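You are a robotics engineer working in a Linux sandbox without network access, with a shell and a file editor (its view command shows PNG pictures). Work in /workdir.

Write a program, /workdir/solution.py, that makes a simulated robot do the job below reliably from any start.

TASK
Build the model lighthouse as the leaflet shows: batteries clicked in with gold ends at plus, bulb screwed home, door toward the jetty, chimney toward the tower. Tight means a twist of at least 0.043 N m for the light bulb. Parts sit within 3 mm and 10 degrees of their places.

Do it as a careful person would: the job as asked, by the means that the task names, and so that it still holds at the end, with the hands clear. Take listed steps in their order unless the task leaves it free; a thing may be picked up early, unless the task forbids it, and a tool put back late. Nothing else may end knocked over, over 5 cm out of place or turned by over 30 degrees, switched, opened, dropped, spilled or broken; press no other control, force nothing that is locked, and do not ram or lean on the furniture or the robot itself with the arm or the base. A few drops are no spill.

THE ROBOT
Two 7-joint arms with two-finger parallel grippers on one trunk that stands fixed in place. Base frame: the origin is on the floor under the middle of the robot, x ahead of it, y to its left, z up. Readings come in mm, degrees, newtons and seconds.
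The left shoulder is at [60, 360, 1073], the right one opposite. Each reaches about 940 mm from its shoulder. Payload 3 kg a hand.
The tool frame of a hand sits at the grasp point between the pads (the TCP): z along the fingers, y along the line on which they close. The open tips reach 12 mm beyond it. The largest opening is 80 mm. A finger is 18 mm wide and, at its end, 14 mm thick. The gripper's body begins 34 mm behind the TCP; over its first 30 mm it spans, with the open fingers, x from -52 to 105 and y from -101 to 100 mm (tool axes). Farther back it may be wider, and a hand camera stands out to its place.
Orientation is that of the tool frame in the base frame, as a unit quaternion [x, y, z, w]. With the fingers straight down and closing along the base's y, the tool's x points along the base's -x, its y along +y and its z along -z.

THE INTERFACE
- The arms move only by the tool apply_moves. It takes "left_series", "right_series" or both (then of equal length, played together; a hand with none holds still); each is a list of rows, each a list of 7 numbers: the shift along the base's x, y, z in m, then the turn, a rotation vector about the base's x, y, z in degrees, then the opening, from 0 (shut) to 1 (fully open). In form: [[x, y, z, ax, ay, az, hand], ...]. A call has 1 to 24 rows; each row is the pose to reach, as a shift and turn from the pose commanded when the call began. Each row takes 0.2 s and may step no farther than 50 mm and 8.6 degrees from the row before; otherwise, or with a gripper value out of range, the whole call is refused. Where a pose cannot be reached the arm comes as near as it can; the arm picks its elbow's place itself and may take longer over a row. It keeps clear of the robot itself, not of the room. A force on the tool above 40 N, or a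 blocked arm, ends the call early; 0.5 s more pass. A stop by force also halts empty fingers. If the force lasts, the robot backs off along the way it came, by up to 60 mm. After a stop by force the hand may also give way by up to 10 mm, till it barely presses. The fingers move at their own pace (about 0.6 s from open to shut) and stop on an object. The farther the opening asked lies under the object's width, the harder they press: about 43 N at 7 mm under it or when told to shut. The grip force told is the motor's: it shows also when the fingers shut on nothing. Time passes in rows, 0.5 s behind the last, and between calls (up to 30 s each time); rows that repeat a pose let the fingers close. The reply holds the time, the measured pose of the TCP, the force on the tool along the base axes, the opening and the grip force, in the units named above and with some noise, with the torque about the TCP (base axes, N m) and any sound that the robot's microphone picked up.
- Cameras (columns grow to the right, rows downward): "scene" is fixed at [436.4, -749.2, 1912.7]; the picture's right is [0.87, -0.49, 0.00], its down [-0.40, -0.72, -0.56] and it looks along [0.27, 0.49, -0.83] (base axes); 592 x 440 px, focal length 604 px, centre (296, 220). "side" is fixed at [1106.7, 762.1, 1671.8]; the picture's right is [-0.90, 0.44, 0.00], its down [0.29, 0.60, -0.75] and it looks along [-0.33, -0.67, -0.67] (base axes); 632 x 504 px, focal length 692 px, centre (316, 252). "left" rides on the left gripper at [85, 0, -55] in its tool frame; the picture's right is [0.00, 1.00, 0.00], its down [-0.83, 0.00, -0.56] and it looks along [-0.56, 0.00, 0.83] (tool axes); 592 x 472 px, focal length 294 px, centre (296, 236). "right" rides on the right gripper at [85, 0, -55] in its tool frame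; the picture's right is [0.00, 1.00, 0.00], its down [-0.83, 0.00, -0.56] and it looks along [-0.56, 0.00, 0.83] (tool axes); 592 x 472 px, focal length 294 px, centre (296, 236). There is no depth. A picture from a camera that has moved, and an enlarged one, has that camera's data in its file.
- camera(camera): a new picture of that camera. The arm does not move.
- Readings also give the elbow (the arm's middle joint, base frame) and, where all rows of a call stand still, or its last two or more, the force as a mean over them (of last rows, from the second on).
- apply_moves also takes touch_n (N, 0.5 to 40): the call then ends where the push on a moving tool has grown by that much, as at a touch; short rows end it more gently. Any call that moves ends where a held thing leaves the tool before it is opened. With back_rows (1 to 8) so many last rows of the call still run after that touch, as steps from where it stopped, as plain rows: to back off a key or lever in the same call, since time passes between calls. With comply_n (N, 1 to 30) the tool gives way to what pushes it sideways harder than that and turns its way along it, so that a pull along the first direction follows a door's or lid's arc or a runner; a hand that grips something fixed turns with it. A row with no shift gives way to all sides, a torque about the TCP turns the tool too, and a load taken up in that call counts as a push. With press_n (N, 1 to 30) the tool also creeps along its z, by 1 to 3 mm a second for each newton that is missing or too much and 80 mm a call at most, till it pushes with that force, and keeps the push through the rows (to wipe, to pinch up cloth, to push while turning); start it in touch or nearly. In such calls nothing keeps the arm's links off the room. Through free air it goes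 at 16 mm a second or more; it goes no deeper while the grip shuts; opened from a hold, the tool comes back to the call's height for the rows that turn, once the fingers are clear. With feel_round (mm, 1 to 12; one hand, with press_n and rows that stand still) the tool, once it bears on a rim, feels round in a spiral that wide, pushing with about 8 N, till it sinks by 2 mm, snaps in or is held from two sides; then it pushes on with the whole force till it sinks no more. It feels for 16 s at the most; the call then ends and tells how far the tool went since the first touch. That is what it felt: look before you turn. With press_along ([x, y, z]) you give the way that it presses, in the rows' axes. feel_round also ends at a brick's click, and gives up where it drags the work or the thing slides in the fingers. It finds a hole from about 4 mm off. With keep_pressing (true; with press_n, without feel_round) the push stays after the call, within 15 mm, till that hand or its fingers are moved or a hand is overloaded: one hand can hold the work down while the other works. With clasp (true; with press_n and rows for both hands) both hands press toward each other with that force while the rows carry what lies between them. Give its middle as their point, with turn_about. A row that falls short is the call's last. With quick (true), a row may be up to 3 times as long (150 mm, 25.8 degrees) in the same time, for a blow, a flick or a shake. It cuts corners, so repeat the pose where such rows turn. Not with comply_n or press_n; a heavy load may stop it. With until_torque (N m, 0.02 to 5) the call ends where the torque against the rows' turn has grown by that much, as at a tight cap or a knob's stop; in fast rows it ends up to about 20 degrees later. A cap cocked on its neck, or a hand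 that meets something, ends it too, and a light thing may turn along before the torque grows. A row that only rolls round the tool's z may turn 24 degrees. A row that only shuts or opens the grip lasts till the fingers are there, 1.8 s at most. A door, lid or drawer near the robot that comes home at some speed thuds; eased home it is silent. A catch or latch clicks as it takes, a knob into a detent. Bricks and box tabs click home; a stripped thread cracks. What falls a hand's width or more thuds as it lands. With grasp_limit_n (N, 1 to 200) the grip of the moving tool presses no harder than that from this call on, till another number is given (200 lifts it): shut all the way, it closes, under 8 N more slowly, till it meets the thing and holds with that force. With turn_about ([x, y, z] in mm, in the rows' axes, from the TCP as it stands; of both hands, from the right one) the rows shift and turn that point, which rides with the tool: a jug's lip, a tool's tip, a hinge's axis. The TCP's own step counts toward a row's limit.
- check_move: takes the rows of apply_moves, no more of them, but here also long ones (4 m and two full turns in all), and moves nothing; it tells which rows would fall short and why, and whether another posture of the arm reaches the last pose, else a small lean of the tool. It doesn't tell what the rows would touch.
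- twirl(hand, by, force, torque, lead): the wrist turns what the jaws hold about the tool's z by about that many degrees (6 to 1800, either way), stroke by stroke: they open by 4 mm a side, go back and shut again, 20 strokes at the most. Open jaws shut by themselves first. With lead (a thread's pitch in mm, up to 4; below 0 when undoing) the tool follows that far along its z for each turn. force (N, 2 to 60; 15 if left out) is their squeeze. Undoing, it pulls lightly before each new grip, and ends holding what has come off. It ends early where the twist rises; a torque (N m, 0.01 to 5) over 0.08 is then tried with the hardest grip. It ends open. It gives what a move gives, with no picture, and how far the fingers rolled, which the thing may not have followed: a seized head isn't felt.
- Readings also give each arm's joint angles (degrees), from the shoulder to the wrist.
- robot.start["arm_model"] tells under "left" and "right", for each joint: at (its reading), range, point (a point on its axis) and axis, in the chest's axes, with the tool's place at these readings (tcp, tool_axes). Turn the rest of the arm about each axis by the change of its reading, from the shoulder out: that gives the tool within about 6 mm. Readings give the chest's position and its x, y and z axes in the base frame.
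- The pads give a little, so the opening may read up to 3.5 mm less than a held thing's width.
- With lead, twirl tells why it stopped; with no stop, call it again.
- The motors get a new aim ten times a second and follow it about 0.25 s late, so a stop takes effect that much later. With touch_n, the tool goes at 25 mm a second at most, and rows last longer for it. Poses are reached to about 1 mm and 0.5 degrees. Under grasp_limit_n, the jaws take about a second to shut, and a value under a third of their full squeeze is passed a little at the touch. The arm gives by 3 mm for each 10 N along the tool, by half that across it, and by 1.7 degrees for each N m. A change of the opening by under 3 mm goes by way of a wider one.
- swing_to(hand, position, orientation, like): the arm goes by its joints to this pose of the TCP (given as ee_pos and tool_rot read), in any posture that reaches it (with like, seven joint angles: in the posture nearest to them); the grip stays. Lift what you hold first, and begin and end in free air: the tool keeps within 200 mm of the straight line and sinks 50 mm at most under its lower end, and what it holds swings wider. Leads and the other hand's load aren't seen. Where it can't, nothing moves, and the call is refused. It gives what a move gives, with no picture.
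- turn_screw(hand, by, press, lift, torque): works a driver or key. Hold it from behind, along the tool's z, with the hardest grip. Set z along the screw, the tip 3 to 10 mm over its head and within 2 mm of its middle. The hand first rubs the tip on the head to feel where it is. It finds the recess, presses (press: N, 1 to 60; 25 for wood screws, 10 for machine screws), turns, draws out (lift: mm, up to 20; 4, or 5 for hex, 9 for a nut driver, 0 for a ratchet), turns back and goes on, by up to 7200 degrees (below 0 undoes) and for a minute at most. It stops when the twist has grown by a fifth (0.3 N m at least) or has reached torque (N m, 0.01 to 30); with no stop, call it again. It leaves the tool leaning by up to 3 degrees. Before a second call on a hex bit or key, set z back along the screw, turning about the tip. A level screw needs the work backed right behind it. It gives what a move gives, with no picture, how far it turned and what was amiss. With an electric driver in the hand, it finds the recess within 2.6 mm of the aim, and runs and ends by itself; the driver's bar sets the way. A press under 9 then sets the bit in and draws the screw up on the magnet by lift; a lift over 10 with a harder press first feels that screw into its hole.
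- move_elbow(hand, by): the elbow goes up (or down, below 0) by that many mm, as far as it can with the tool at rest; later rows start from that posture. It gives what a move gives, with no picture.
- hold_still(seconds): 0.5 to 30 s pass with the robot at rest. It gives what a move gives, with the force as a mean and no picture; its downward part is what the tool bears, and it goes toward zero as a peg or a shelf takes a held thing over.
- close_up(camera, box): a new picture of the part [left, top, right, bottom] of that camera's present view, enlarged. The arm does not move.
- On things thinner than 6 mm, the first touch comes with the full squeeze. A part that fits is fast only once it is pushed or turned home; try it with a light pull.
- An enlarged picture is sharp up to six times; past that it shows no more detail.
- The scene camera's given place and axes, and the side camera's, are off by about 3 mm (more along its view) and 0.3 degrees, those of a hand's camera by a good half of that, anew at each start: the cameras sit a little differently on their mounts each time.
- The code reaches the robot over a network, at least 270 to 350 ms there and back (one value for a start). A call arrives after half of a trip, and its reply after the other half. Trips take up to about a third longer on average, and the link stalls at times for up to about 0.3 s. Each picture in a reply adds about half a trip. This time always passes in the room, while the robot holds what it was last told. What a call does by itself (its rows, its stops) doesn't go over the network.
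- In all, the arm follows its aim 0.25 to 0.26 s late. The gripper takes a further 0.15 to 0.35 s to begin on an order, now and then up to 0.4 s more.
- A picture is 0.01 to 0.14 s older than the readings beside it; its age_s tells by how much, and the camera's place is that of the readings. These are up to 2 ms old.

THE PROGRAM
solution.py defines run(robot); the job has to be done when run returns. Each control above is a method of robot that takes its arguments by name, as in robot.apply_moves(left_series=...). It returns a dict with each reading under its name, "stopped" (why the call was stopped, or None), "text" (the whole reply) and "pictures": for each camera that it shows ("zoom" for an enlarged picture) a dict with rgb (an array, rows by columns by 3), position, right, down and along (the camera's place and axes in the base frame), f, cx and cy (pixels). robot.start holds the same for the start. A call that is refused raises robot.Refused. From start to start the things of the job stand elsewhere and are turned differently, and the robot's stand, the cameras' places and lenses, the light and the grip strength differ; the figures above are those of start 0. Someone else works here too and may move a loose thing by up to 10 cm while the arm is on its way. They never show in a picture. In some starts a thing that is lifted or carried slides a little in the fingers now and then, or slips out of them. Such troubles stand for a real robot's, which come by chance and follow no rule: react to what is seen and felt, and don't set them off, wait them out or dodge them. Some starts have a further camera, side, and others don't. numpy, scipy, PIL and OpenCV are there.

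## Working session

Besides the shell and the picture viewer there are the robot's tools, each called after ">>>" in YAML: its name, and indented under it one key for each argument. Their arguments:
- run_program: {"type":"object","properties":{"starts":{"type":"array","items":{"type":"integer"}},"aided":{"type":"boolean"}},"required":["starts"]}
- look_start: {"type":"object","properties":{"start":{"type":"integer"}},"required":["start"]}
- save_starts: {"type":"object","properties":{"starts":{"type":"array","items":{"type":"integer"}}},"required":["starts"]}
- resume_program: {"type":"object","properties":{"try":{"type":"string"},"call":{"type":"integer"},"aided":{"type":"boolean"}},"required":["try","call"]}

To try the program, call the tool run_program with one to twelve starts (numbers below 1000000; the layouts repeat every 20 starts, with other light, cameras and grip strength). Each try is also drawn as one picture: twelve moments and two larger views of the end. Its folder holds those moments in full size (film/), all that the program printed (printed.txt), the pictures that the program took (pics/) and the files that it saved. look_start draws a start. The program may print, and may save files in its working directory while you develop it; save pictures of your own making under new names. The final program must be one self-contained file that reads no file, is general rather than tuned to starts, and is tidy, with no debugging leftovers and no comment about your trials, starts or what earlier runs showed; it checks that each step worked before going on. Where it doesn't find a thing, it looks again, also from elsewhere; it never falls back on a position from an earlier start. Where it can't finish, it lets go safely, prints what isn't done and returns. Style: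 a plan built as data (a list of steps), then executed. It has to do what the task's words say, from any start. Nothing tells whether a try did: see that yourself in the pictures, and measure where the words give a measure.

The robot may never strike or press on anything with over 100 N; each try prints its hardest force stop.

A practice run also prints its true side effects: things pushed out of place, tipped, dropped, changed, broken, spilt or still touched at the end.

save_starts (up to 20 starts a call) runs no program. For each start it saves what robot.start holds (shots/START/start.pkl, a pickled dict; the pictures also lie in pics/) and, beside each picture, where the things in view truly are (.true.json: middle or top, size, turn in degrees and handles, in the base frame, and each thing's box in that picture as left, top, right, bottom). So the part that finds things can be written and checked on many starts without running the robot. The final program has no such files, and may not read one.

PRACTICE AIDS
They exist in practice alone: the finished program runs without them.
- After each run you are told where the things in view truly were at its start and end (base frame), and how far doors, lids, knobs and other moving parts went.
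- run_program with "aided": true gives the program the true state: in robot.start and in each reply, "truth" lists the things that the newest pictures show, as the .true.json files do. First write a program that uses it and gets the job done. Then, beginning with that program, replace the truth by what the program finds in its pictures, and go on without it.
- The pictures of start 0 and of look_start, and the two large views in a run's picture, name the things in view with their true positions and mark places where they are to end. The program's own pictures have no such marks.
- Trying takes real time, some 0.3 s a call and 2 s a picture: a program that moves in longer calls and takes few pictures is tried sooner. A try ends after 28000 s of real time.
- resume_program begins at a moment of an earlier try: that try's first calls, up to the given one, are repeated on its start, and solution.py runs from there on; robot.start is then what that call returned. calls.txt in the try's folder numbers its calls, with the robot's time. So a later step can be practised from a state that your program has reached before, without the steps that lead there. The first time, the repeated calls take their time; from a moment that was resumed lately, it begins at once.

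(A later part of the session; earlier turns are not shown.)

```bash
cd /workdir; cat src/1_geometry.py src/2_*.py
```

```text
"""Builds the model lighthouse of the leaflet.

The parts are found in the hand cameras' pictures by fitting edge models of them. PLAN lists
the leaflet's steps; for each, a grasp is planned, the part is fetched and set in its seat,
and the result is checked. Lengths are in mm, angles in degrees, poses are 4x4 matrices.
"""
import itertools
from collections import Counter
from contextlib import suppress
from dataclasses import dataclass, field, replace
from functools import cache, partial

import cv2
import numpy as np
from numpy.linalg import inv, norm
from scipy.ndimage import maximum_filter1d
from scipy.sparse.csgraph import dijkstra
from scipy.spatial import ConvexHull, KDTree
from scipy.spatial.transform import Rotation

UP = np.array([0.0, 0.0, 1.0])


class Trouble(Exception):
    """Something did not go as meant; the message says what was seen or felt."""


# ---------------------------------------------------------------- geometry

def frame(at=(0, 0, 0), turn=(0, 0, 0)):
    """The pose at a point, turned by a rotation vector."""
    pose = np.eye(4)
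    pose[:3, :3] = Rotation.from_rotvec(turn, degrees=True).as_matrix()
    pose[:3, 3] = at
    return pose


def spin(angle):
    return frame(turn=(0, 0, angle))


@cache
def spins(count):
    return np.array([spin(360 * k / count) for k in range(count)])


def raised(pose, height):
    return frame((0, 0, height)) @ pose


def apply(pose, points):
    return np.asarray(points) @ pose[:3, :3].T + pose[:3, 3]


def lowest(poses, points):
    """For each of the poses, the height of the lowest of the points given in its frame."""
    return (poses[..., 2, :3] @ np.transpose(points)).min(-1) + poses[..., 2, 3]


def turn_between(start, end):
    return Rotation.from_matrix(end[:3, :3] @ start[:3, :3].T).as_rotvec(degrees=True)


def tilt_of(pose):
    return np.degrees(np.arccos(np.clip(pose[2, 2], -1, 1)))


def unit(vectors):
    return vectors / (norm(vectors, axis=-1, keepdims=True) + 1e-9)


def dot(a, b):
    return (a * b).sum(-1)


def heading(vector):
    return np.degrees(np.arctan2(vector[1], vector[0]))


def wrap(angle):
    return (angle + 180) % 360 - 180


def rect(length, width, z, x=0, y=0):
    corners = ((-1, -1), (1, -1), (1, 1), (-1, 1))
    return [(x + i * length / 2, y + j * width / 2, z) for i, j in corners]


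def ring(diameter, z, x=0, y=0, sides=32):
    angles = np.arange(sides) * 2 * np.pi / sides
    return [(x + diameter / 2 * np.cos(a), y + diameter / 2 * np.sin(a), z) for a in angles]


def block(length, width, bottom, top, x=0, y=0):
    return rect(length, width, bottom, x, y) + rect(length, width, top, x, y)


def lathe(*profile, x=0, y=0, sides=32):
    """A round solid through rings given as (diameter, height)."""
    return [point for diameter, z in profile for point in ring(diameter, z, x, y, sides)]


class Shape:
    """Convex solids, and outlines marked on them as (corners, normal of the face)."""

    def __init__(self, solids, marks=(), see_through=False, spacing=1.5):
        self.faces, edges = [], []
        for corners in map(np.array, solids):
            hull = ConvexHull(corners)
            if not see_through:
                self.faces.append(np.unique(hull.equations.round(5), axis=0))
            for i, (triangle, neighbours) in enumerate(zip(hull.simplices, hull.neighbors)):
                for k, j in enumerate(neighbours):
                    n, m = hull.equations[[i, j], :3]
                    if i < j and n @ m < 0.9999:
                        edges.append((*corners[np.delete(triangle, k)], n, m, n @ m < 0.68))
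        for outline, normal in marks:
            path = np.array(outline + outline[:len(outline) > 2], float)
            edges += [(a, b, normal, normal, True) for a, b in zip(path, path[1:])]
        samples = []
        for a, b, n, m, sharp in edges:
            count = max(1, round(norm(b - a) / spacing))
            samples += [np.r_[a + (b - a) * (i + 0.5) / count, (b - a) / norm(b - a), n, m, sharp]
                        for i in range(count)]
        self.samples = np.array(samples)
        points = self.samples[:, :3]
        self.cloud = points[np.unique((points / 4).round(), axis=0, return_index=True)[1]]
        self.low, self.high = points.min(0), points.max(0)
        self.middle = (self.low + self.high) / 2
        self.radius = norm(points - self.middle, axis=1).max()

    def hides(self, eye, points):
        """Which of the points lie behind or within the solids, seen from the eye."""
        hidden = np.zeros(len(points), bool)
        for faces in self.faces:
            at_point = points @ faces[:, :3].T + faces[:, 3] + 0.05
            at_eye = faces[:, :3] @ eye + faces[:, 3] + 0.05
            with np.errstate(divide="ignore", invalid="ignore"):
                crossing = at_point / (at_point - at_eye)
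            enters = np.where(at_point > 0, np.where(at_eye > 0, 2, crossing), 0).max(1)
            leaves = np.where((at_eye > 0) & (at_point <= 0), crossing, 1).min(1)
            hidden |= enters < leaves
        return hidden

    def edges(self, eye):
        """Points on the edges and silhouettes visible from the eye, and their directions."""
        rows = self.samples
        to_eye = eye - rows[:, :3]
        one, other = (to_eye * rows[:, 6:9]).sum(1) > 0, (to_eye * rows[:, 9:12]).sum(1) > 0
        rows = rows[(one != other) | (one & other & (rows[:, 12] > 0))]
        rows = rows[~self.hides(eye, rows[:, :3])]
        return rows[:, :3], rows[:, 3:6]


# ---------------------------------------------------------------- the kit

# Ranges of hue (degrees), saturation, and brightness against the picture's median.
COLOURS = {
    "red": ((-15, 12), (0.55, 1), (0.1, 9)),
    "gold": ((30, 55), (0.6, 1), (0.3, 9)),
    "wood": ((20, 55), (0.15, 0.7), (0.25, 9)),
    "green": ((110, 172), (0.3, 1), (0.05, 9)),
    "blue": ((195, 250), (0.28, 1), (0.05, 9)),
    "white": ((-15, 345), (0, 0.3), (0.55, 9)),
    "grey": ((-15, 345), (0, 0.3), (0.2, 9)),
    "black": ((-15, 345), (0, 1), (0, 0.55)),
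}

UPRIGHT, OVERTURNED, ON_ITS_SIDE = (0, 0, 0), (0, 180, 0), (0, 90, 0)


@dataclass(frozen=True)
class Grip:
    """A way to hold an upright part, in the part's frame."""
    width: float
    low: float          # height of the fingers' lowest corner
    across: float = 90  # direction in which the fingers close
    aside: float = 0    # shift from the part's middle in that direction
    gap: float = 16     # how much wider the fingers come down
    lean: float = 33    # how far the hand may lean
    cost: float = 0
    risk: float = 0     # the further cost of relying on it all the way to the seat

    def fits(self, opening):
        return max(self.width - 4.5, 1.5) < opening < self.width + 1.5


@dataclass(frozen=True, eq=False)
class Kind:
    """A kind of part. Its frame sits in the middle of its underside."""
    name: str
    shape: Shape
    paint: list                 # (colour, points on its surface)
    grips: list = ()
    lies: tuple = (UPRIGHT,)    # the turns in which it can lie on the bare board
    symmetry: int = 0           # in how many turns about z it looks the same; 0 if it is round
    squeeze: float = 30         # in N
    stand: Shape = None         # what it lies in when it is laid out
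    berths: tuple = ()          # where along that stand's x it can be laid down

    def ready(self):
        """Its pose over the board when it is laid out."""
        return frame((0, 0, -self.stand.low[2] if self.stand else 0))

    def lying(self, turn):
        """Its pose when, turned like that, it touches a level surface around the origin."""
        x, y, _ = apply(turn, self.shape.middle)
        return frame((-x, -y, -apply(turn, self.shape.cloud)[:, 2].min())) @ turn

    def attitudes(self):
        return [self.lying(frame(turn=turn)) for turn in self.lies]

    def alike(self, pose):
        """In how many turns about the vertical it looks as in that pose; 0 for all."""
        return self.symmetry if abs(pose[2, 2]) > 0.99 else 1

    def turns(self, pose):
        """The poses that can't be told from that one."""
        return pose @ spins(self.symmetry or 36)

    def colours_from(self, eye):
        """The painted points that are in plain sight from an eye given in the part's frame."""
        eyes = eye + 0.08 * norm(eye) * np.array([(1, 0, 0), (-1, 0, 0), (0, 1, 0), (0, -1, 0)])
        for colour, points in self.paint:
            points = np.array(points, float)
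            hidden = np.any([self.shape.hides(e, points + 3 * (e - points) / norm(e))
                             for e in eyes], axis=0)
            if not hidden.all():
                yield colour, points[~hidden]


def dots(diameter, z, x=0, y=0):
    return ring(diameter, z, x, y, sides=8)


def along_x(points, height):
    """Lays what was turned about z along x, with its axis at that height."""
    return [(z, x, y + height) for x, y, z in points]


def drum(name, size, colour):
    top = size - 4.8
    shape = Shape([lathe((size, 0), (top, 24))], [(ring(15.2, 24), UP), (ring(15.2, 0), -UP)])
    paint = [(colour, dots(top - 7, 24) + dots(23, 24) + dots(size - 2.4, 12) + dots(30, 0))]
    return Kind(name, shape, paint, [Grip(size - 2.5, 11)], (UPRIGHT, (0, 95.7, 0), OVERTURNED))


def cross(x, y, z):
    arm = [(4.5, 1.2, 0), (1.2, 1.2, 0), (1.2, 4.5, 0)]
    return [tuple(p) for k in range(4) for p in apply(frame((x, y, z), (0, 0, 90 * k)), arm)]


def wall_mark(left, right, bottom, top):
    corners = ((left, bottom), (right, bottom), (right, top), (left, top))
    return [(x, -28, z) for x, z in corners], (0, -1, 0)


POST, HOLDER, BAYS = (-52, 20), (42, 20), (8, 32)
ROCK_TOP = [(75.5, -16), (-9.5, -25.6), (-68, -19.9), (-85.5, 1.3), (-87, 33), (-68, 57),
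            (16.8, 60.9), (81.4, 53.6), (85.3, 10)]

ISLAND = Kind(
    "island",
    Shape([block(183.7, 135.9, 0, 9.3),
           [(x * k, (y - 19.6) * j + 19.6, z) for x, y in ROCK_TOP
            for k, j, z in ((1, 1, 24), (1.031, 1.049, 9))],
           block(60, 45, 24, 27.3, *HOLDER),
           *([(HOLDER[0] + end * x, y, z) for y in (-2, 42)
              for x, z in ((26, 27.3), (30, 27.3), (30, 39), (28, 39))] for end in (-1, 1)),
           *(block(8, 3, 27.3, 34.3, HOLDER[0], y + side) for y in BAYS for side in (-8.8, 8.8)),
           *(lathe((5, 9), (5, 16), (2, 20), x=x, y=-49, sides=12) for x in (10, 60)),
           lathe((14, 24), (14, 151.5), (12, 154), x=POST[0], y=POST[1])],
          [(ring(10.6, 154, *POST), UP),
           *((cross(HOLDER[0] + 18, y, 27.3), UP) for y in BAYS),
           *((rect(9, 2.4, 27.3, HOLDER[0] - 18, y), UP) for y in BAYS)]),
    [("blue", [(x, y, 9) for x in (-80, -45, -10, 35, 80) for y in (-58, -40)]),
     ("grey", rect(50, 40, 24, -30, 18) + rect(20, 60, 24, -10, 18))],
    symmetry=1)

BATTERY = Kind(
    "battery",
    Shape([along_x(lathe((13.2, -24.6), (14.2, -24), (14.2, 23.5), (13.2, 24.1)), 7.1),
           along_x(lathe((5, 22), (5, 25.2), sides=12), 7.1)],
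          [(along_x(ring(14.2, 9, sides=24) * 2, 7.1)[k:k + 2],
            along_x(ring(2, 0, sides=24), 0)[k]) for k in range(24)]),
    [("blue", rect(20, 7, 13.3, -7) + rect(7, 7, 13.3, -7)), ("gold", rect(6, 6, 13.6, 16.5))],
    [Grip(14.2, 1.5, gap=14, lean=15), Grip(14.2, 3.8, gap=14, lean=8, cost=7, risk=20),
     Grip(49.8, 4.5, across=0, aside=0.3, gap=14, risk=np.inf)],
    symmetry=1, stand=Shape([block(30, 19, -0.4, 2.4)]), berths=(-29, 29))

JETTY = Kind(
    "jetty",
    Shape([block(74, 24, 0, 13)]),
    [("wood", block(55, 14, 0, 13) + block(18, 14, 0, 13))],
    [Grip(74, 3, across=0), Grip(24, 3, cost=3)], (UPRIGHT, (90, 0, 0), OVERTURNED), symmetry=2)

COTTAGE = Kind(
    "cottage",
    Shape([block(70, 4.2, 0, 32, y=-25.9), block(70, 4.2, 0, 32, y=25.9),
           block(4, 56, 0, 32, x=-33), block(4, 56, 0, 32, x=33)],
          [wall_mark(14, 26, 1, 24), wall_mark(-9, 3, 15.5, 24), wall_mark(-27, -15, 15.5, 24)]),
    [("white", block(66, 52, 0, 32) + block(22, 52, 0, 32) + block(66, 18, 0, 32)),
     ("green", [(x, -28, z) for x in (18, 22) for z in (9, 12, 15)]),
     ("grey", [(x, 28, z) for x in (-18, -22) for z in (9, 12, 15)])],
    [Grip(56, 14), Grip(70, 14, across=0, cost=3),
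     *(Grip(4.2, 19, across, aside, cost=5, risk=10)
       for across, aside in ((90, 25.9), (90, -25.9), (0, 33), (0, -33)))],
    (UPRIGHT, ON_ITS_SIDE, (0, -90, 0), (90, 0, 0), (-90, 0, 0), OVERTURNED),
    symmetry=1, squeeze=20)

ROOF = Kind(
    "roof",
    Shape([block(76, 58, 6, 15) + rect(60, 16.5, 30),
           block(5, 5, 30, 37.5, x=-18) + rect(2, 2, 40, x=-18)]),
    [("red", rect(68, 48, 18.6) + rect(20, 48, 18.6) + rect(8, 6, 30, 18)),
     ("wood", rect(1.5, 1.5, 40, -18))],
    [Grip(58, 7.5), Grip(76, 7.5, across=0, cost=5)], symmetry=1)

CHIMNEY = Kind(
    "chimney",
    Shape([block(14, 14, 0, 20), lathe((8, 20), (7, 26), sides=20)]),
    [("black", rect(2.5, 2.5, 26) + dots(7.5, 23)),
     ("wood", rect(10.5, 10.5, 20) + ring(14, 10, sides=4))],
    [Grip(14, 9)], (UPRIGHT, ON_ITS_SIDE), symmetry=4, squeeze=20)

DRUMS = [drum(name, 58 - 4.8 * k, ("red", "white")[k % 2]) for k, name in enumerate(
    ("widest drum", "wide drum", "middling drum", "narrow drum", "narrowest drum"))]

GALLERY = Kind(
    "gallery",
    Shape([lathe((54, 0), (54, 15))], [(ring(44, 15), UP), (ring(15.2, 0), -UP)]),
    [("black", dots(49, 15) + dots(36, 15) + dots(54, 7) + dots(40, 0))],
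    [Grip(54, 3), Grip(6, 8.5, aside=23.7, gap=12, cost=3, risk=np.inf)],
    (UPRIGHT, ON_ITS_SIDE, OVERTURNED))

BULB = Kind(
    "bulb",
    Shape([lathe((13, 9.5), (17.8, 12), (17.9, 23.6), (14.4, 27.7), (7.5, 30.5), sides=24),
           lathe((4, 0), (9.4, 1.6), (9.4, 10), sides=16)]),
    [("white", dots(10, 29.5) + dots(17.9, 20))],
    [Grip(18, 15, lean=0)], (UPRIGHT, ON_ITS_SIDE, (0, 70, 0)), squeeze=10,
    stand=Shape([lathe((34, -3), (34, 9))]), berths=(0,))

LANTERN = Kind(
    "lantern",
    Shape([lathe((38, 0), (38, 34))],
          [(ring(32, 34), UP), (ring(32, 0), UP), (ring(38, 0), UP)], see_through=True),
    [], [Grip(38, 15)], (UPRIGHT, ON_ITS_SIDE), squeeze=10)

DOME = Kind(
    "dome",
    Shape([lathe((43.6, 7.7), (43.6, 16.4), (6.1, 30.2)),
           lathe((6.1, 30.2), (8.1, 33.2), (3.8, 37), sides=16), lathe((28, 0), (31, 7.7))]),
    [("green", dots(32, 20.7) + dots(43.6, 12) + dots(37, 7.7)), ("gold", rect(2, 2, 37))],
    [Grip(43.6, 6.5)], (UPRIGHT, (0, 134, 0), ON_ITS_SIDE), squeeze=20)

# In the order of the search: the faint ones last, when the others' places are ruled out.
KINDS = [DOME, *DRUMS, GALLERY, ROOF, BATTERY, BULB, CHIMNEY, COTTAGE, JETTY, LANTERN]
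```

```bash
cd /workdir; cat src/3_*.py src/4_*.py
```

```text
# ---------------------------------------------------------------- sight

FINGERTIPS_SLOPE = 0.27     # how far under a hand camera's axis the fingers come into sight

# How far from a shape's edges those of the picture are looked for, in each round of a fit.
NEAR, FAR = (2, 1.4, 1, 0.6, 0.4), (6, 4, 3, 2, 1, 0.6, 0.4)


def thinned(rows, count):
    return rows[np.linspace(0, len(rows) - 1, count).astype(int)]


class View:
    """A picture and the pose of its camera. Screens are (shape, pose) that may hide things."""

    def __init__(self, picture, pose, screens=()):
        self.pose, self.screens = pose, list(screens)
        self.f, self.centre = picture["f"], np.array([picture["cx"], picture["cy"]]) - 0.5
        self.image = cv2.GaussianBlur(picture["rgb"].astype(np.float32), (0, 0), 0.8)
        self.size = np.array(self.image.shape[1::-1])
        hue, saturation, value = cv2.split(cv2.cvtColor(self.image, cv2.COLOR_RGB2HSV))
        self.tones = (hue + 15) % 360 - 15, saturation, value / np.quantile(value, 0.6)

    def pixels(self, seen):
        """Where points given in the camera's frame appear."""
        return self.centre + self.f * seen[..., :2] / np.maximum(seen[..., 2:], 1)

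    def inside(self, pixels, margin=3):
        return ((pixels > margin) & (pixels < self.size - 1 - margin)).all(-1)

    def sample(self, image, pixels):
        return cv2.remap(image, pixels.astype(np.float32), None, cv2.INTER_LINEAR)

    def index(self, pixels):
        whole = np.clip(pixels + 0.5, 0, self.size - 1).astype(int)
        return whole[..., 1], whole[..., 0]

    def mask(self, colour):
        within = [(low <= tone) & (tone <= high)
                  for tone, (low, high) in zip(self.tones, COLOURS[colour])]
        return np.all(within, axis=0).astype(np.float32)

    def shows(self, seen):
        """Which points, given in the camera's frame, are in the picture and not screened."""
        shown = self.inside(self.pixels(seen))
        for shape, pose in self.screens:
            into = inv(pose) @ self.pose
            shown[shown] = ~shape.hides(into[:3, 3], apply(into, seen[shown]))
        return shown

    def normals(self, seen, directions):
        along = self.pixels(seen + 0.01 * directions) - self.pixels(seen)
        return along[:, ::-1] * [-1, 1] / (norm(along, axis=1, keepdims=True) + 1e-9)

    def outline(self, shape, place):
        """The visible edge points of a shape placed in the camera's frame, pixels and normals."""
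        points, directions = shape.edges(inv(place)[:3, 3])
        shown = self.shows(apply(place, points))
        if shown.sum() < 12:
            raise Trouble("the thing is out of the camera's sight")
        seen, directions = apply(place, points[shown]), directions[shown] @ place[:3, :3].T
        return points[shown], self.pixels(seen), self.normals(seen, directions)

    def likely(self, shape, place, spread, count=6):
        """Sets of numbers, about within spread of zero, with which place puts a shape on edges."""
        middle = place(0 * spread)
        points, pixels, normals = (thinned(rows, 120) for rows in self.outline(shape, middle))
        slopes = np.array([self.pixels(apply(place(0.1 * e), points)) - pixels
                           for e in np.eye(len(spread))]) / 0.1
        tries = 0.8 * spread * np.random.default_rng(0).normal(size=(5000, len(spread)))
        moved = (pixels + np.tensordot(tries, slopes, 1)).astype(np.float32)
        slack = 1.2 * self.f / apply(middle, shape.middle)[2]
        scores = self.support(self.edge_strength(slack), moved, normals)
        found = []
        for _ in range(count):
            top = scores.argmax()
            found.append(tries[top])
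            scores[norm(moved[:, ::10] - moved[top, ::10], axis=2).max(1) < 1.5 * slack] = -1
        return found

    def match(self, shape, place, reach):
        """Pairs the edges of a shape, placed in the camera's frame, with edges in the picture.

        Gives the shape's points, the pixels found, the normals there, weights and mm per pixel.
        """
        points, pixels, normals = self.outline(shape, place)
        scale = apply(place, points)[:, 2] / self.f
        span = int(max(3, reach / np.median(scale))) + 1
        steps = np.arange(-span, span + 1)
        across = pixels[:, None] + steps[:, None] * normals[:, None]
        sideways = 1.5 * normals[:, None, ::-1] * [1, -1]
        profile = sum(self.sample(self.image, across + k * sideways) for k in (-1, 0, 1)) / 3
        slope = norm(profile[:, 2:] - profile[:, :-2], axis=2)
        contrast = slope / (profile[:, 1:-1].mean(2) + 40)
        peaks = (slope[:, 1:-1] >= slope[:, 2:]) & (slope[:, 1:-1] > slope[:, :-2])
        merit = np.sqrt(contrast[:, 1:-1]) * peaks * np.exp(-(steps[2:-2] / span) ** 2)
        row, best = np.arange(len(points)), merit.argmax(1) + 1
        a, b, c = (slope[row, best + k] for k in (-1, 0, 1))
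        offset = steps[best + 1] + np.clip((a - c) / np.minimum(a - 2 * b + c, -1e-6), -1, 1) / 2
        weights = np.clip(contrast[row, best] / 0.2, 0, 1) * (merit.max(1) > 0)
        return points, pixels + offset[:, None] * normals, normals, weights, scale

    def colouring(self, kind, pose):
        """How well the picture has the colours of a part in that pose, from 0 to 1."""
        place, merit = inv(self.pose) @ pose, 1
        for colour, points in kind.colours_from(inv(place)[:3, 3]):
            seen = apply(place, points)
            pixels = self.pixels(seen[self.shows(seen)])
            if len(pixels):
                merit *= 0.4 + 0.6 * self.mask(colour)[self.index(pixels)].mean()
        return merit

    def exposure(self, shape, pose):
        """The share of a shape's outline that is in sight."""
        place = inv(self.pose) @ pose
        return self.shows(apply(place, shape.edges(inv(place)[:3, 3])[0])).mean()

    def spot(self, kind, attitude, vacant, count):
        """A part's likeliest poses, scored: the attitude, spun and shifted to vacant places."""
        step, into = 2 + kind.shape.radius // 40, inv(self.pose)
        offsets = np.arange(-400, 400, step)
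        grid = np.array(np.meshgrid(offsets, offsets, 0)).reshape(3, -1).T
        grid[:, :2] += self.pose[:2, 3]
        seen = apply(into, grid + apply(attitude, kind.shape.middle))
        shown = self.inside(self.pixels(seen)) & (seen[:, 1] < FINGERTIPS_SLOPE * seen[:, 2])
        grid, seen = grid[shown], seen[shown]
        grid = grid[vacant(grid)] if vacant else grid
        if not len(grid):
            return []
        origins = apply(into, grid).astype(np.float32)
        typical = np.median(origins, axis=0)
        strength = self.edge_strength(step * self.f / np.median(seen[:, 2]))
        above = apply(inv(attitude), 1e4 * UP)
        masks = [(self.mask(colour), apply(attitude, points))
                 for colour, points in kind.colours_from(above)]
        points, directions = (thinned(rows, 70) for rows in kind.shape.edges(above))
        points, directions = apply(attitude, points), directions @ attitude[:3, :3].T
        alike = kind.alike(attitude)
        turns = int(1.3 * kind.shape.radius / alike) + 2 if alike else 1
        best, best_yaw = np.zeros(len(grid)), np.zeros(len(grid))
        for yaw in np.arange(turns) * 360 / turns / max(alike, 1):
            turn = (into @ spin(yaw))[:3, :3].T
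            alive, score = np.arange(len(grid)), np.ones(len(grid))
            for mask, painted in masks:
                share = mask[self.index(self.pixels(origins[alive, None] + painted @ turn))].mean(1)
                alive, score = alive[share > 0.45], (score * np.sqrt(share))[share > 0.45]
            outlines = self.pixels(origins[alive, None] + points @ turn)
            score *= self.support(strength, outlines,
                                  self.normals(typical + points @ turn, directions @ turn))
            better = score > best[alive]
            best[alive[better]], best_yaw[alive[better]] = score[better], yaw
        found = []
        while len(found) < count and best.max() > 0.2:
            top = best.argmax()
            pose = frame(grid[top], (0, 0, best_yaw[top])) @ attitude
            if self.exposure(kind.shape, pose) > 0.4:
                found.append((best[top], pose))
            best[norm(grid - grid[top], axis=1) < 25] = 0
        return found

    def edge_strength(self, slack):
        """For eight directions of its normal, how clear an edge lies within slack pixels."""
        image = np.log(cv2.GaussianBlur(self.image, (0, 0), slack / 5) + 40)
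        dx, dy = (cv2.Scharr(image, -1, *order) / 16 for order in ((1, 0), (0, 1)))
        slopes = [norm(np.cos(a) * dx + np.sin(a) * dy, axis=2) for a in np.arange(8) * np.pi / 8]
        window = np.ones((2 * int(slack / 2) + 1,) * 2)
        maps = np.array([cv2.dilate(np.maximum(slopes[k] - slopes[k - 4], 0), window)
                         for k in range(8)])
        maps = maps / (maps + 0.1)
        return maps - 0.5 * maps.mean(0)

    def support(self, strength, outlines, normals):
        """How well the picture's edges bear out each of the outlines."""
        directions = (heading(normals.T) / 22.5).round().astype(int) % 8
        return strength[(directions, *self.index(outlines))].mean(1)


def fit(sights, spread, start, reaches=NEAR):
    """The numbers that best lay shapes on their pictures, and the share of edges that agree.

    A sight is (view, shape, place); place turns the numbers into the shape's pose in the
    camera's frame. The numbers are expected to lie within spread of zero.
    """
    numbers, prior = start, 1 / np.square(spread)
    for reach in reaches:
        matches = [(view, place, view.match(shape, place(numbers), reach))
                   for view, shape, place in sights]

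        def misses(x):
            return np.concatenate([
                ((view.pixels(apply(place(x), points)) - found) * normals).sum(1) * scale
                for view, place, (points, found, normals, _, scale) in matches])

        trust = np.concatenate([match[3] for _, _, match in matches])
        miss, change = misses(numbers), 0 * numbers
        slopes = np.array([misses(numbers + 0.01 * e) - miss for e in np.eye(len(spread))]).T / 0.01
        for tolerance in (1, 0.6, 0.4, 0.3, 0.3):
            weights = trust / (1 + ((miss + slopes @ change) / (tolerance * reach)) ** 2) ** 2
            change = -np.linalg.solve(slopes.T @ (slopes * weights[:, None]) + np.diag(prior),
                                      slopes.T @ (weights * miss) + prior * numbers)
        numbers = numbers + change
    return numbers, np.mean(np.sqrt(trust) * (abs(miss + slopes @ change) < 0.35))


def locate(view, shape, guess, spread, axes=np.eye(4)):
    """Refines a pose by shifts and turns along those axes. Gives it and the edges' agreement."""
    pivot = axes.copy()
    pivot[:3, 3] = apply(guess, shape.middle)
    before, after = inv(view.pose) @ pivot, inv(pivot) @ guess
    spread = np.maximum(spread, 1e-3)

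    def place(x):
        return before @ frame(x[:3], x[3:]) @ after

    try:
        fits = [fit([(view, shape, place)], spread, start)
                for start in (0 * spread, *view.likely(shape, place, spread))]
    except Trouble:
        return guess, 0
    numbers, agreement = max(fits, key=lambda result: result[1])
    return view.pose @ place(numbers), agreement


# ---------------------------------------------------------------- the arms

FINGERS_DOWN = np.diag([-1.0, 1.0, -1.0, 1.0])
WIDEST = 80
UPPER_ARM, FOREARM, WRIST_OFFSET, FLANGE, LONGEST_STRETCH = 327, 393, 88, 207, 708
FOREARM_DROOP = np.radians(12)      # of the forearm's axis under the line from elbow to wrist
POSTURE_AT_REST = [0, -25, 0, 146, 0, 58, -100]

# The hand in the tool frame: a finger as (thickness, from z, to z), the rest as boxes.
FINGER = [(15, 3, 12), (17.5, -8, 3), (27, -34, -8)]
FINGER_SHAPE = Shape([block(18, thick, *span, y=thick / 2) for thick, *span in FINGER])
HAND = [((-32, -101, -100), (32, 101, -34)), ((-52, -16, -70), (-30, 16, -34)),
        ((32, -22, -85), (110, 22, -40)), ((-60, -60, -270), (60, 60, -100))]
HAND_CORNERS = np.array([corner for box in HAND for corner in itertools.product(*zip(*box))])


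def tool_pose(at, yaw, roll=0, tilt=0):
    """Fingers down, then swung toward the camera's side by tilt and turned by yaw."""
    return frame(at) @ spin(yaw) @ frame(turn=(roll, tilt, 0)) @ FINGERS_DOWN


def path_through(stances, stride):
    """Tool poses from the first stance (left out) through the others, at most a stride apart."""
    poses = []
    for a, b in zip(stances, stances[1:]):
        count = int(max(norm((b - a)[:3]) / stride, norm((b - a)[3:]) / 7.5)) + 1
        poses += [tool_pose(s[:3], *s[3:]) for s in np.linspace(a, b, count + 1)[1:]]
    return poses


def fingertips(opening):
    return rect(18, opening + 30, 12)


def hand_boxes(narrowest, widest):
    """The room that the hand takes while its opening goes from one width to the other."""
    fingers = [np.sort([(-9, side * narrowest / 2, top), (9, side * (widest / 2 + thick), tip)], 0)
               for thick, top, tip in FINGER for side in (-1, 1)]
    return np.array(HAND + fingers, float)


def headroom(pose, boxes, cloud, margin):
    """How far above the pose the boxes, coming straight down, get within margin of the cloud."""
    reach = abs(boxes[:, 1] - boxes[:, 0] + 2 * margin) @ abs(pose[:3, :3]).T / 2
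    middles = apply(pose, boxes.mean(1))
    low, high = (middles - reach).min(0), (middles + reach).max(0) + 1000 * UP
    cloud = cloud[((low < cloud) & (cloud < high)).all(1)]
    up = np.where(abs(pose[2, :3]) < 1e-6, 1e-6, pose[2, :3])
    points = apply(inv(pose), cloud)[:, None]
    one, other = (points - boxes[:, 0] + margin) / up, (points - boxes[:, 1] - margin) / up
    enters, leaves = np.minimum(one, other).max(2), np.maximum(one, other).min(2)
    return leaves[enters < leaves].max(initial=-np.inf)


def camera_turn(picture):
    axes = np.array([picture[axis] for axis in ("right", "down", "along")]).T
    return frame(turn=Rotation.from_matrix(axes).as_rotvec(degrees=True))


class Arm:
    """One arm with its gripper and camera."""

    def __init__(self, robot, side):
        self.robot, self.side, self.sign = robot, side, 1 if side == "left" else -1
        start, picture = robot.start, robot.start["pictures"][side]
        self.shoulder = np.add(start["chest position"], start["arm_model"][side]["point"][1])
        self.rest = tool_pose(self.shoulder + (390, 90 * self.sign, -20), -90 * self.sign)
        self.opening = WIDEST
        self.note(start)
        self.lens = inv(self.pose) @ frame(picture["position"]) @ camera_turn(picture)
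        self.mounting = inv(camera_turn(picture)) @ frame(-self.pose[:3, 3]) @ self.pose
        self.whole_view = View(picture, self.pose @ self.lens)

    def note(self, reply):
        turn = Rotation.from_quat(reply[f"{self.side}_tool_rot"]).as_rotvec(degrees=True)
        self.pose = frame(reply[f"{self.side}_ee_pos"], turn)
        self.width = reply[f"{self.side}_gripper_width"]
        self.twist = abs(reply[f"{self.side}_joint angles"][2])
        self.reply = reply

    @property
    def eye(self):
        return (self.pose @ self.lens)[:3, 3]

    @property
    def resting(self):
        return norm(self.pose[:3, 3] - self.rest[:3, 3]) < 10

    def stance(self, pose):
        """Poses as x, y, z, yaw, roll and tilt; the yaw is unwound into the wrist's range."""
        x, y, z, at = (pose @ FINGERS_DOWN).T[:, :3]
        middle = heading((at.T - self.shoulder).T) - 45 * self.sign
        yaw = middle + wrap(heading((x[0] + y[1], x[1] - y[0])) - middle)
        scale = np.degrees(1) / np.sinc(np.arccos(np.clip(z[2], -0.99, 1)) / np.pi)
        return np.array([*at, yaw, scale * y[2], -scale * x[2]]).T

    def strain(self, poses):
        """How awkward the poses are for the arm, elbow up; infinite where it can't take them."""
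        x, along = poses[:, :3, 0], poses[:, :3, 2]
        wrist = flange = poses[:, :3, 3] - FLANGE * along - self.shoulder
        for _ in range(3):
            stretch, out = norm(wrist, axis=1, keepdims=True), unit(wrist * (1, 1, 0))
            cosine = (stretch ** 2 + FOREARM ** 2 - UPPER_ARM ** 2) / (2 * FOREARM * stretch)
            pitch = np.arccos(cosine.clip(-1, 1)) - np.arcsin(unit(wrist)[:, 2:]) + FOREARM_DROOP
            forearm, level = np.cos(pitch) * out - np.sin(pitch) * UP, np.cross(UP, out)
            hinge = unit(np.cross(forearm, along) + 0.35 * level)
            offset = unit(np.cross(along, hinge))
            wrist = flange - WRIST_OFFSET * offset
        stretch, wound = norm(wrist, axis=1), heading([dot(-x, offset), dot(-x, hinge)])
        wound = abs(wrap(wound + 45 * self.sign))
        return np.where((stretch > LONGEST_STRETCH) | (wound > 152) | (dot(hinge, level) < 0.1),
                        np.inf, np.maximum(stretch - 670, 0) / 12 + (wound / 150) ** 4)

    def play(self, poses, **options):
        """Runs through the poses. Tells whether a touch ended the move."""
        start = self.pose
        for first in range(0, len(poses), 22):
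            batch = poses[first:first + 22]
            rows = [[*(pose[:3, 3] - start[:3, 3]) / 1000, *turn_between(start, pose),
                     self.opening / WIDEST] for pose in batch]
            self.note(self.robot.apply_moves(**{f"{self.side}_series": rows}, **options))
            stopped, start = self.reply["stopped"], batch[-1]
            if stopped and "touch_n" in options and "changed by" in stopped:
                return True
            if stopped:
                raise Trouble(f"the {self.side} arm stopped: {stopped}")
        return False

    def go(self, *waypoints, stride=40, **options):
        """Moves along straight lines and comes to rest. Tells whether a touch ended the move."""
        poses = path_through(self.stance(np.array([self.pose, *waypoints])), stride)
        return self.play(poses + 2 * poses[-1:], **options)

    def lift(self, height, stride=10):
        self.go(raised(self.pose, height), stride=stride)

    def settle(self, goal, tolerance=0.4):
        """Moves to a pose nearby and corrects what the arm misses it by."""
        for _ in range(6):
            self.go(goal, stride=15)
            miss = self.pose[:3, 3] - goal[:3, 3]
            if norm(miss[:2]) < tolerance and norm(turn_between(self.pose, goal)) < 1:
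                return
        if norm(miss) > 3:
            raise Trouble(f"the {self.side} arm stays {norm(miss):.0f} mm short of its aim")

    def untwist(self):
        """Takes out the twist that the upper arm gathers on its ways. The hand must be at rest."""
        with suppress(self.robot.Refused):
            self.note(self.robot.swing_to(
                hand=self.side, position=self.rest[:3, 3].tolist(), like=POSTURE_AT_REST,
                orientation=Rotation.from_matrix(self.rest[:3, :3]).as_quat().tolist()))

    def set_opening(self, opening, **options):
        self.opening = min(opening, WIDEST)
        self.play([self.pose] * 2, **options)

    def holds(self, grip):
        """Whether the shut fingers still have the thing between them."""
        self.note(self.robot.hold_still(seconds=1))
        return grip.fits(self.width)

    def twirl(self, **options):
        """Turns what the fingers hold. Tells whether it got tight."""
        self.note(self.robot.twirl(hand=self.side, **options))
        self.opening = self.width
        return "torque" in (self.reply["stopped"] or "")

    def view(self, around=None, radius=0, screens=()):
        """A new picture of the hand's camera: whole, or enlarged around a point."""
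        if around is None:
            picture = self.robot.camera(camera=self.side)["pictures"][self.side]
        else:
            whole, seen = self.whole_view, apply(inv(self.pose @ self.lens), around)
            half = max(whole.f * radius / max(seen[2], 1), 40) * np.array([1.25, 1])
            box = np.clip(whole.pixels(seen) + [-half, half], 0, whole.size).round().astype(int)
            if (box[1] - box[0]).min() < 40:
                raise Trouble("the place is out of the camera's sight")
            picture = self.robot.close_up(camera=self.side, box=box.ravel().tolist())
            picture = picture["pictures"]["zoom"]
        self.pose = frame(self.pose[:3, 3]) @ camera_turn(picture) @ self.mounting
        fingers = [(FINGER_SHAPE, self.pose @ spin(side) @ frame((0, self.width / 2, 0)))
                   for side in (0, 180)]
        return View(picture, self.pose @ self.lens, [*fingers, *screens])
```

```bash
cd /workdir; cat src/5_*.py
```

```text
# ---------------------------------------------------------------- planning

TILTS = (0, 8, -8, 15, -15, 22, -22, 28, 33)    # of the hand against an upright part
LETTING_GO = 7      # how far the fingers open to let go
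SWAY = 10           # the room left for a part to slide or swing in the fingers
RELAY = 6           # the cost of laying a part down on its way
SWEEP = 40          # how far a part is swept out of a tight place


@dataclass(eq=False)
class Part:
    kind: Kind
    pose: np.ndarray
    built_in: bool = False

    @property
    def cloud(self):
        return apply(self.pose, self.kind.shape.cloud)

    @property
    def middle(self):
        return apply(self.pose, self.kind.shape.middle)

    def covers(self, points):
        """Which points lie over or under the part."""
        shape = self.kind.shape
        level = np.c_[points[:, :2], np.full(len(points), self.middle[2])]
        return (abs(apply(inv(self.pose), level) - shape.middle) < shape.high - shape.middle).all(1)


@dataclass(eq=False)
class Site:
    """What is known of the work place: the island, the parts, and the area that they lay in."""
    parts: list
    area: tuple = ((-np.inf, -np.inf), (np.inf, np.inf))
    stands: list = field(default_factory=list)

    @property
    def island(self):
        return self.parts[0]

    @property
    def floor(self):
        return self.island.pose[2, 3]

    def cloud(self):
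        return np.vstack([part.cloud for part in self.parts]
                         + [apply(pose, kind.stand.cloud) for kind, pose in self.stands])

    def built_in(self):
        return [part for part in self.parts if part.built_in]

    def loose(self, kind):
        return [part for part in self.parts if part.kind is kind and not part.built_in]

    def forget(self, part):
        self.parts = [other for other in self.parts if other is not part]

    def without(self, part):
        return replace(self, parts=[other for other in self.parts if other is not part])

    def move_island(self, pose):
        change = pose @ inv(self.island.pose)
        for part in self.built_in():
            part.pose = change @ part.pose

    def screens(self, eye, point, radius, without=None):
        """The parts that may hide from the eye what lies within radius of the point."""
        sight = np.linspace(eye, point, 30)
        return [(part.kind.shape, part.pose) for part in self.parts if part is not without
                and norm(sight - part.middle, axis=1).min() < radius + part.kind.shape.radius]

    def vacant(self, level, points):
        """Which places are free for a part: on the board or, at a higher level, on other things."""
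        covered = np.array([part.covers(points) for part in self.parts])
        tall = [part is not self.island and part.cloud[:, 2].max() > self.floor + level + 6
                for part in self.parts]
        return ~covered[tall].any(0) & (covered.any(0) == (level > 0))

    def mark_area(self):
        """Notes the area that the kit takes up, and the stands that parts lie in."""
        cloud = self.cloud()[:, :2]
        self.area = cloud.min(0) - 4, cloud.max(0) + 4
        self.stands = [(part.kind, part.pose) for part in self.parts
                       if part.kind.stand and tilt_of(part.pose) < 10]

    def outside(self, points):
        """How far the points lie outside the kit's area."""
        return np.maximum(self.area[0] - points[..., :2], points[..., :2] - self.area[1]).max(-1)

    def remoteness(self, points):
        """How much farther from the robot the points lie than the island's middle."""
        return np.maximum(points[..., 0] - self.island.pose[0, 3], 0)

    def sunk(self, points):
        """How deep the points dip into the clutter that may lie beside and behind the kit."""
        beyond = self.outside(np.maximum(points, (self.area[0][0], -np.inf, 0)))
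        return (self.floor + 14 + np.clip(0.7 * beyond, 0, 70) - points[..., 2]).max(-1)

    def berths(self, kind):
        """The free poses for a part of that kind in the stands."""
        others = KDTree(np.vstack([part.cloud[:, :2] for part in self.parts]))
        poses = [pose @ frame((x, 0, 0)) @ turn for owner, pose in self.stands if owner is kind
                 for x in kind.berths for turn in spins(2)]
        return [pose for pose in poses
                if others.query(apply(pose, kind.shape.cloud)[:, :2])[0].min() > 8]

    def clearings(self, part, shoulders, attitudes, count):
        """Poses for a part in free places of the board: near it, roomy and within easy reach."""
        others, radius = KDTree(self.cloud()[:, :2]), part.kind.shape.radius
        spots = np.mgrid[tuple(slice(low, high, 8) for low, high in zip(*self.area))]
        spots = spots.reshape(2, -1).T
        spots = spots[(self.outside(spots) < -0.6 * radius)
                      & ~np.any([other.covers(spots) for other in self.parts], axis=0)]
        room = others.query(spots)[0] - radius
        reach = KDTree(np.array(shoulders)[:, :2]).query(spots)[0]
        costs = (norm(spots - part.middle[:2], axis=1) + 4 * np.maximum(45 - room, 0)
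                 + 2 * np.maximum(reach - 720, 0))
        chosen, poses = [], []
        for spot in spots[room > -0.2 * radius][costs[room > -0.2 * radius].argsort()]:
            if len(chosen) < count and all(norm(spot - other) > 35 for other in chosen):
                chosen.append(spot)
        for spot, attitude in itertools.product(chosen, attitudes):
            alike = part.kind.alike(attitude)
            for yaw in np.arange(0, 360 / alike, 45) if alike else [0]:
                pose = frame((*spot, self.floor)) @ spin(heading(self.island.pose[:, 0]) + yaw)
                cloud = apply(pose @ attitude, part.kind.shape.cloud)
                if self.outside(cloud).max() < 0 and others.query(cloud[:, :2])[0].min() > 10:
                    poses.append(pose @ attitude)
        return poses


@dataclass(eq=False)
class Grasp:
    """How a part is held and, once that is planned, where it is taken and set down."""
    arm: Arm
    part: Part
    grip: Grip
    hold: np.ndarray            # the part's pose in the tool frame
    cost: float
    pick: np.ndarray = None     # the part's pose where it is taken, in the turn that suits the hand
    place: np.ndarray = None    # the same where it is let go
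    rise: float = 0             # how high over that place the hand has to stop
    rest: np.ndarray = None     # the pose that it then comes to on the board; None in its seat

    @property
    def opening(self):
        return min(self.grip.width + self.grip.gap, WIDEST)

    def tool(self, pose, height=0):
        """The tool's pose with the part at that height over a pose."""
        return raised(pose @ inv(self.hold), height)


@dataclass(eq=False)
class Sweep:
    """A level stroke of the fingertips."""
    arm: Arm
    opening: float
    start: np.ndarray
    shift: np.ndarray
    cost: float


def cheapest(grasps):
    feasible = [grasp for grasp in grasps if grasp and grasp.cost < np.inf]
    return min(feasible, key=lambda grasp: grasp.cost, default=None)


def plain_holds(kind, grip):
    """Tool poses, in the part's frame, that come from its top; with their costs."""
    for tilt in TILTS:
        if abs(tilt) <= grip.lean:
            sine, cosine = np.sin(np.radians(tilt)), np.cos(np.radians(tilt))
            at = (6 * sine, 0, grip.low + 12 * cosine + 9 * abs(sine))
            yield tool_pose(at, 0, tilt=tilt), 0


def slanting_holds(kind, grip):
    """Tool poses that come from any side, for a part that has fallen over; with their costs."""
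    if abs(grip.aside) < 1 and kind.lies != (UPRIGHT,):
        waist = (0, 0, np.clip(kind.shape.middle[2], grip.low + 4, grip.low + 6.5))
        cloud = apply(spin(90 - grip.across), kind.shape.cloud)
        for tilt in range(-180, 180, 12):
            tool = tool_pose(waist, 0, tilt=tilt)
            back = max(0, -30 - apply(inv(tool), cloud)[:, 2].min())
            for x, z, cost in ((0, 0, 2), (0, 7, 3), (6, 8, 4), (-6, 8, 4)):
                yield tool @ frame((x, 0, -max(z, back))), cost


class Planner:
    """Plans how a part gets to its seat: straight, or laid down and taken anew on the way."""

    def __init__(self, site, arms, part, shunned=()):
        self.site, self.arms, self.part, self.shunned = site.without(part), arms, part, shunned
        self.kind, self.cloud = part.kind, self.site.cloud()

    def grasps(self, family, tight=False):
        """The holds of a family for both hands; tight ones come down with less room to spare."""
        found = []
        for arm, grip in itertools.product(self.arms, self.kind.grips):
            grip = replace(grip, gap=8, cost=grip.cost + 4) if tight else grip
            for side in (0, 180) if self.kind.symmetry == 1 or grip.aside else (0,):
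                axes = spin(grip.across - 90) @ frame((0, grip.aside, 0), (0, 0, side))
                for tool, cost in family(self.kind, replace(grip, across=grip.across + side)):
                    found.append(Grasp(arm, self.part, grip, inv(axes @ tool), grip.cost + cost))
        return found

    def clearings(self, attitudes, count):
        return self.site.clearings(self.part, [arm.shoulder for arm in self.arms], attitudes, count)

    def upright_rests(self):
        upright = [attitude for attitude in self.kind.attitudes() if tilt_of(attitude) < 10]
        return self.site.berths(self.kind) or self.clearings(upright, 6)

    def any_rests(self):
        return self.site.berths(self.kind) + self.clearings(self.kind.attitudes(), 3)

    def awkwardness(self, arm, tools):
        """The costs of these tool poses, apart from the things around them."""
        corners = (tools[:, :3, :3] @ HAND_CORNERS.T + tools[:, :3, 3:]).transpose(0, 2, 1)
        *_, roll, tilt = arm.stance(tools).T
        costs = (np.maximum(arm.strain(tools), arm.strain(raised(tools, 80))) + abs(roll) / 5
                 + np.maximum(self.site.sunk(corners), 0) / 10 + np.maximum(tilt / 24, -tilt / 14))
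        for who, tool in self.shunned:
            near = abs(tools - tool)[:, :3] < (0.3, 0.3, 0.3, 15)
            costs += 4 * (who is arm) * near.all((1, 2))
        return np.where(corners[..., 2].min(1) < self.site.floor + 5, np.inf, costs)

    def approach(self, grasp, poses, opening, fall=0, extra=0):
        """Of these poses of the part, the one that the hand comes down to best.

        Gives the cost, the pose, and how far above it (at most by fall) the hand must stop.
        """
        best, tools = (np.inf, None, 0), poses @ inv(grasp.hold)
        usable = ((abs(tools[:, 2, 1]) < 0.45) & (tools[:, 2, 2] < -0.3) & (
            lowest(tools, fingertips(opening)) > lowest(poses, self.kind.shape.cloud) + 0.5))
        if not usable.any():
            return best
        poses, tools, boxes = poses[usable], tools[usable], hand_boxes(grasp.grip.width, opening)
        costs = self.awkwardness(grasp.arm, tools) + (extra + 0 * usable)[usable]
        for k in costs.argsort()[:40]:
            if costs[k] >= best[0]:
                break
            for margin, price in ((1, 4), (2.5, 2), (4, 1), (8, 0)):
                rise = max(0, headroom(tools[k], boxes, self.cloud, margin))
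                if rise > fall:
                    break
                if costs[k] + price + 4 * rise / (fall + 1) < best[0]:
                    best = costs[k] + price + 4 * rise / (fall + 1), poses[k], rise
        return best

    def taking(self, grasp, pose):
        cost, pick, _ = self.approach(grasp, self.kind.turns(pose), grasp.opening)
        return grasp.cost + cost, pick

    def seating(self, grasp, seat, fall):
        cost, place, rise = self.approach(
            grasp, self.kind.turns(seat), grasp.grip.width + LETTING_GO, fall, grasp.grip.risk)
        return replace(grasp, cost=cost, place=place, rise=rise, rest=None)

    def leanings(self, rest):
        """The poses from which the part, let go, sinks to that rest; and their costs."""
        spot = frame((*apply(rest, self.kind.shape.middle)[:2], self.site.floor))
        leans = (12, 22) if tilt_of(rest) < 10 else (12,)
        turns = [UPRIGHT] + [apply(spin(heading(rest[:, 1]) + side), (lean, 0, 0))
                             for lean in leans for side in range(0, 360, 45)]
        poses = [self.kind.turns(spot @ self.kind.lying(frame(turn=turn) @ rest)) for turn in turns]
        return np.concatenate(poses), np.repeat(norm(turns, axis=1) / 2.5, len(poses[0]))

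    def laying(self, grasp, rest, poses, extra=0):
        cost, place, _ = self.approach(grasp, poses, grasp.grip.width + LETTING_GO, extra=extra)
        return replace(grasp, cost=cost, place=place, rise=0, rest=rest)

    def search(self, grasps, rests, seat, fall, leaning=False):
        """The first move of the cheapest way to the seat, with the part laid down at any rests."""
        landings = [self.leanings(rest) if leaning else (self.kind.turns(rest),) for rest in rests]
        taking = cache(lambda grasp, k: self.taking(grasp, rests[k])[0])
        laying = cache(lambda grasp, k: self.laying(grasp, rests[k], *landings[k]))
        firsts = {grasp: self.taking(grasp, self.part.pose) for grasp in grasps}
        firsts = {grasp: first for grasp, first in firsts.items() if first[0] < np.inf}
        if not firsts:
            return None
        onward = {grasp: self.seating(grasp, seat, fall) for grasp in (grasps if rests else firsts)}
        for _ in range(3 if leaning else 1):
            ends = {grasp: end.cost for grasp, end in onward.items() if end.cost < np.inf}
            for k in range(len(rests)):
                rest_of_way = RELAY + min((taking(grasp, k) + cost for grasp, cost in ends.items()),
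                                          default=np.inf)
                for grasp in onward if leaning else firsts:
                    if rest_of_way < onward[grasp].cost:
                        move = laying(grasp, k)
                        if move.cost + rest_of_way < onward[grasp].cost:
                            onward[grasp] = replace(move, cost=move.cost + rest_of_way)
            best = cheapest(replace(onward[grasp], pick=pick, cost=cost + onward[grasp].cost)
                            for grasp, (cost, pick) in firsts.items())
            if best:
                return best

    def next_move(self, seat, fall):
        """The next move on the part's way to its seat, or None if there is no way."""
        plain, tight = self.grasps(plain_holds), self.grasps(plain_holds, tight=True)
        move = self.search(plain, [], seat, fall)
        if not move or move.cost > 16:
            move = self.search(plain + tight, self.upright_rests(), seat, fall)
        return move or self.search(tight + self.grasps(slanting_holds, tight=True),
                                   self.any_rests(), seat, fall, leaning=True)

    def put_down(self, grasp):
        """The best way to get the part out of the hand: where it was taken, or in a free place."""
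        for rests in ([grasp.pick], self.upright_rests(), self.any_rests()):
            move = cheapest(self.laying(grasp, rest, *self.leanings(rest)) for rest in rests)
            if move:
                return move
        return replace(grasp, place=grasp.pick, rest=grasp.pick)

    def move_aside(self):
        """The best move that lays the part upright somewhere else, or None."""
        rests = [rest for rest in self.upright_rests()
                 if norm(rest[:2, 3] - self.part.pose[:2, 3]) > 40]
        moves = []
        for grasp in self.grasps(plain_holds) + self.grasps(plain_holds, tight=True):
            cost, pick = self.taking(grasp, self.part.pose)
            if cost < np.inf:
                move = cheapest(self.laying(grasp, rest, self.kind.turns(rest)) for rest in rests)
                moves.append(move and replace(move, pick=pick, cost=cost + move.cost))
        return cheapest(moves)

    def ways_out(self):
        """The level directions in which the part can be swept to more room, with their costs."""
        cloud = self.part.cloud
        walls = KDTree(self.cloud[self.cloud[:, 2] > cloud[:, 2].min() + 3, :2])
        for way in spins(16)[:, :3, 0]:
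            rooms = [walls.query((cloud + share * SWEEP * way)[:, :2])[0].min()
                     for share in (0, 0.25, 0.5, 0.75, 1)]
            if min(rooms) > min(rooms[0] - 2, 3) and rooms[-1] > 4:
                goal = self.part.middle + SWEEP * way
                offsets = self.cloud - goal
                crowding = (offsets[:, 2] / 2 - norm(offsets[:, :2], axis=1)).max() + 60
                yield way, (max(crowding, 0) + max(self.site.outside(goal) + 15, 0)
                            + self.site.remoteness(goal)) / 3

    def sweeps(self, arm, way, opening, finger):
        """Ways for a fingertip to push the part from behind or to drag it by its top."""
        cloud, middle = self.part.cloud, self.part.middle
        bottom, top = cloud[:, 2].min(), cloud[:, 2].max()
        tools = np.array([tool_pose((0, 0, 0), yaw, tilt=tilt) @ frame((0, finger, -12))
                          for yaw in range(0, 360, 15) for tilt in (0, -12, -22, 15, 30, 45)])
        tools[:, 2, 3] -= lowest(tools, fingertips(opening))
        behind = ((middle - cloud) @ way).max() + 20
        for back, height, price in ((behind, bottom + 4, 0), (behind, top - 5, 4), (0, top - 2, 8)):
            starts = frame((*(middle - back * way)[:2], height)) @ tools
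            shift = (max(back - 20, 0) + SWEEP + 10) * way
            costs = price + np.maximum(self.awkwardness(arm, starts),
                                       self.awkwardness(arm, frame(shift) @ starts))
            for start, cost in zip(starts, costs):
                yield Sweep(arm, opening, start, shift, cost)

    def sweep_out(self):
        """The best sweep that gets the part out of a place where it can't be gripped, or None."""
        hands = itertools.product(self.arms, ((0, 0), (WIDEST, 47), (WIDEST, -47)))
        sweeps = [replace(sweep, cost=sweep.cost + price)
                  for (arm, fingers), (way, price) in itertools.product(hands, self.ways_out())
                  for sweep in self.sweeps(arm, way, *fingers) if sweep.cost < np.inf]
        for sweep in sorted(sweeps, key=lambda sweep: sweep.cost):
            boxes = hand_boxes(sweep.opening, sweep.opening)
            if all(headroom(frame(share * sweep.shift) @ sweep.start, boxes, self.cloud, 2) <= 0
                   for share in (0, 0.25, 0.5, 0.75, 1)):
                return sweep


def route(site, arm, goal, held=None):
    """Poses on the way to a goal, clear of all things. A part is carried as low as may be."""
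    boxes, load = hand_boxes(0, arm.width if held else WIDEST), HAND_CORNERS
    cloud = site.without(held and held.part).cloud()
    start, end = arm.stance(arm.pose), arm.stance(goal)
    if held:
        load = apply(held.hold, held.part.kind.shape.cloud)
        boxes = np.r_[boxes, [[load.min(0) - SWAY, load.max(0) + SWAY]]]
        start[2] = end[2] = min(start[2], end[2])

    def heights(poses, margin):
        return poses[:, 2, 3] + [
            max(0, headroom(pose, boxes, cloud, margin), site.sunk(apply(pose, HAND_CORNERS)) + 30,
                site.sunk(apply(pose, load)) + 6) for pose in poses]

    def toll(poses):
        at = poses[:, :3, 3]
        return (((heights(poses, 20) - site.floor) / 40) ** 3 * (1 + site.island.covers(at) / 2)
                + np.minimum(arm.strain(poses), 1000) + np.maximum(site.outside(at), 0)
                + site.remoteness(at) / 4 + 1)

    stances = detour(start, end, toll) if held and norm((end - start)[:2]) > 60 else [start, end]
    path = np.array([arm.pose, *path_through(stances, 18 if held else 24)])
    needs = maximum_filter1d(heights(path, 10), 3)
    rising, falling = np.maximum.accumulate(needs), np.maximum.accumulate(needs[::-1])[::-1]
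    path[:, 2, 3] = np.minimum(rising, falling)
    return [*path, goal]


def detour(start, end, toll):
    """The stances, beside the straight line and turned from it, that cost the least toll."""
    count = int(norm((end - start)[:2]) / 25) + 1
    ahead = (end - start) / count
    cells = np.mgrid[-2:count + 4, -5:6, -6:7].reshape(3, -1).T
    stances = start + cells @ [ahead, (-ahead[1], ahead[0], 0, 0, 0, 0), (0, 0, 0, 15, 0, 0)]
    tolls = toll(np.array([tool_pose(s[:3], *s[3:]) for s in stances]))
    lattice = KDTree(cells)
    first, last = lattice.query([(0, 0, 0), (count, 0, 0)])[1]
    links = lattice.sparse_distance_matrix(lattice, 1.8).tocsr().multiply(tolls)
    onward, way = dijkstra(links, indices=last, return_predecessors=True)[1], [first]
    while way[-1] != last:
        way.append(onward[way[-1]])
    return stances[way]
```

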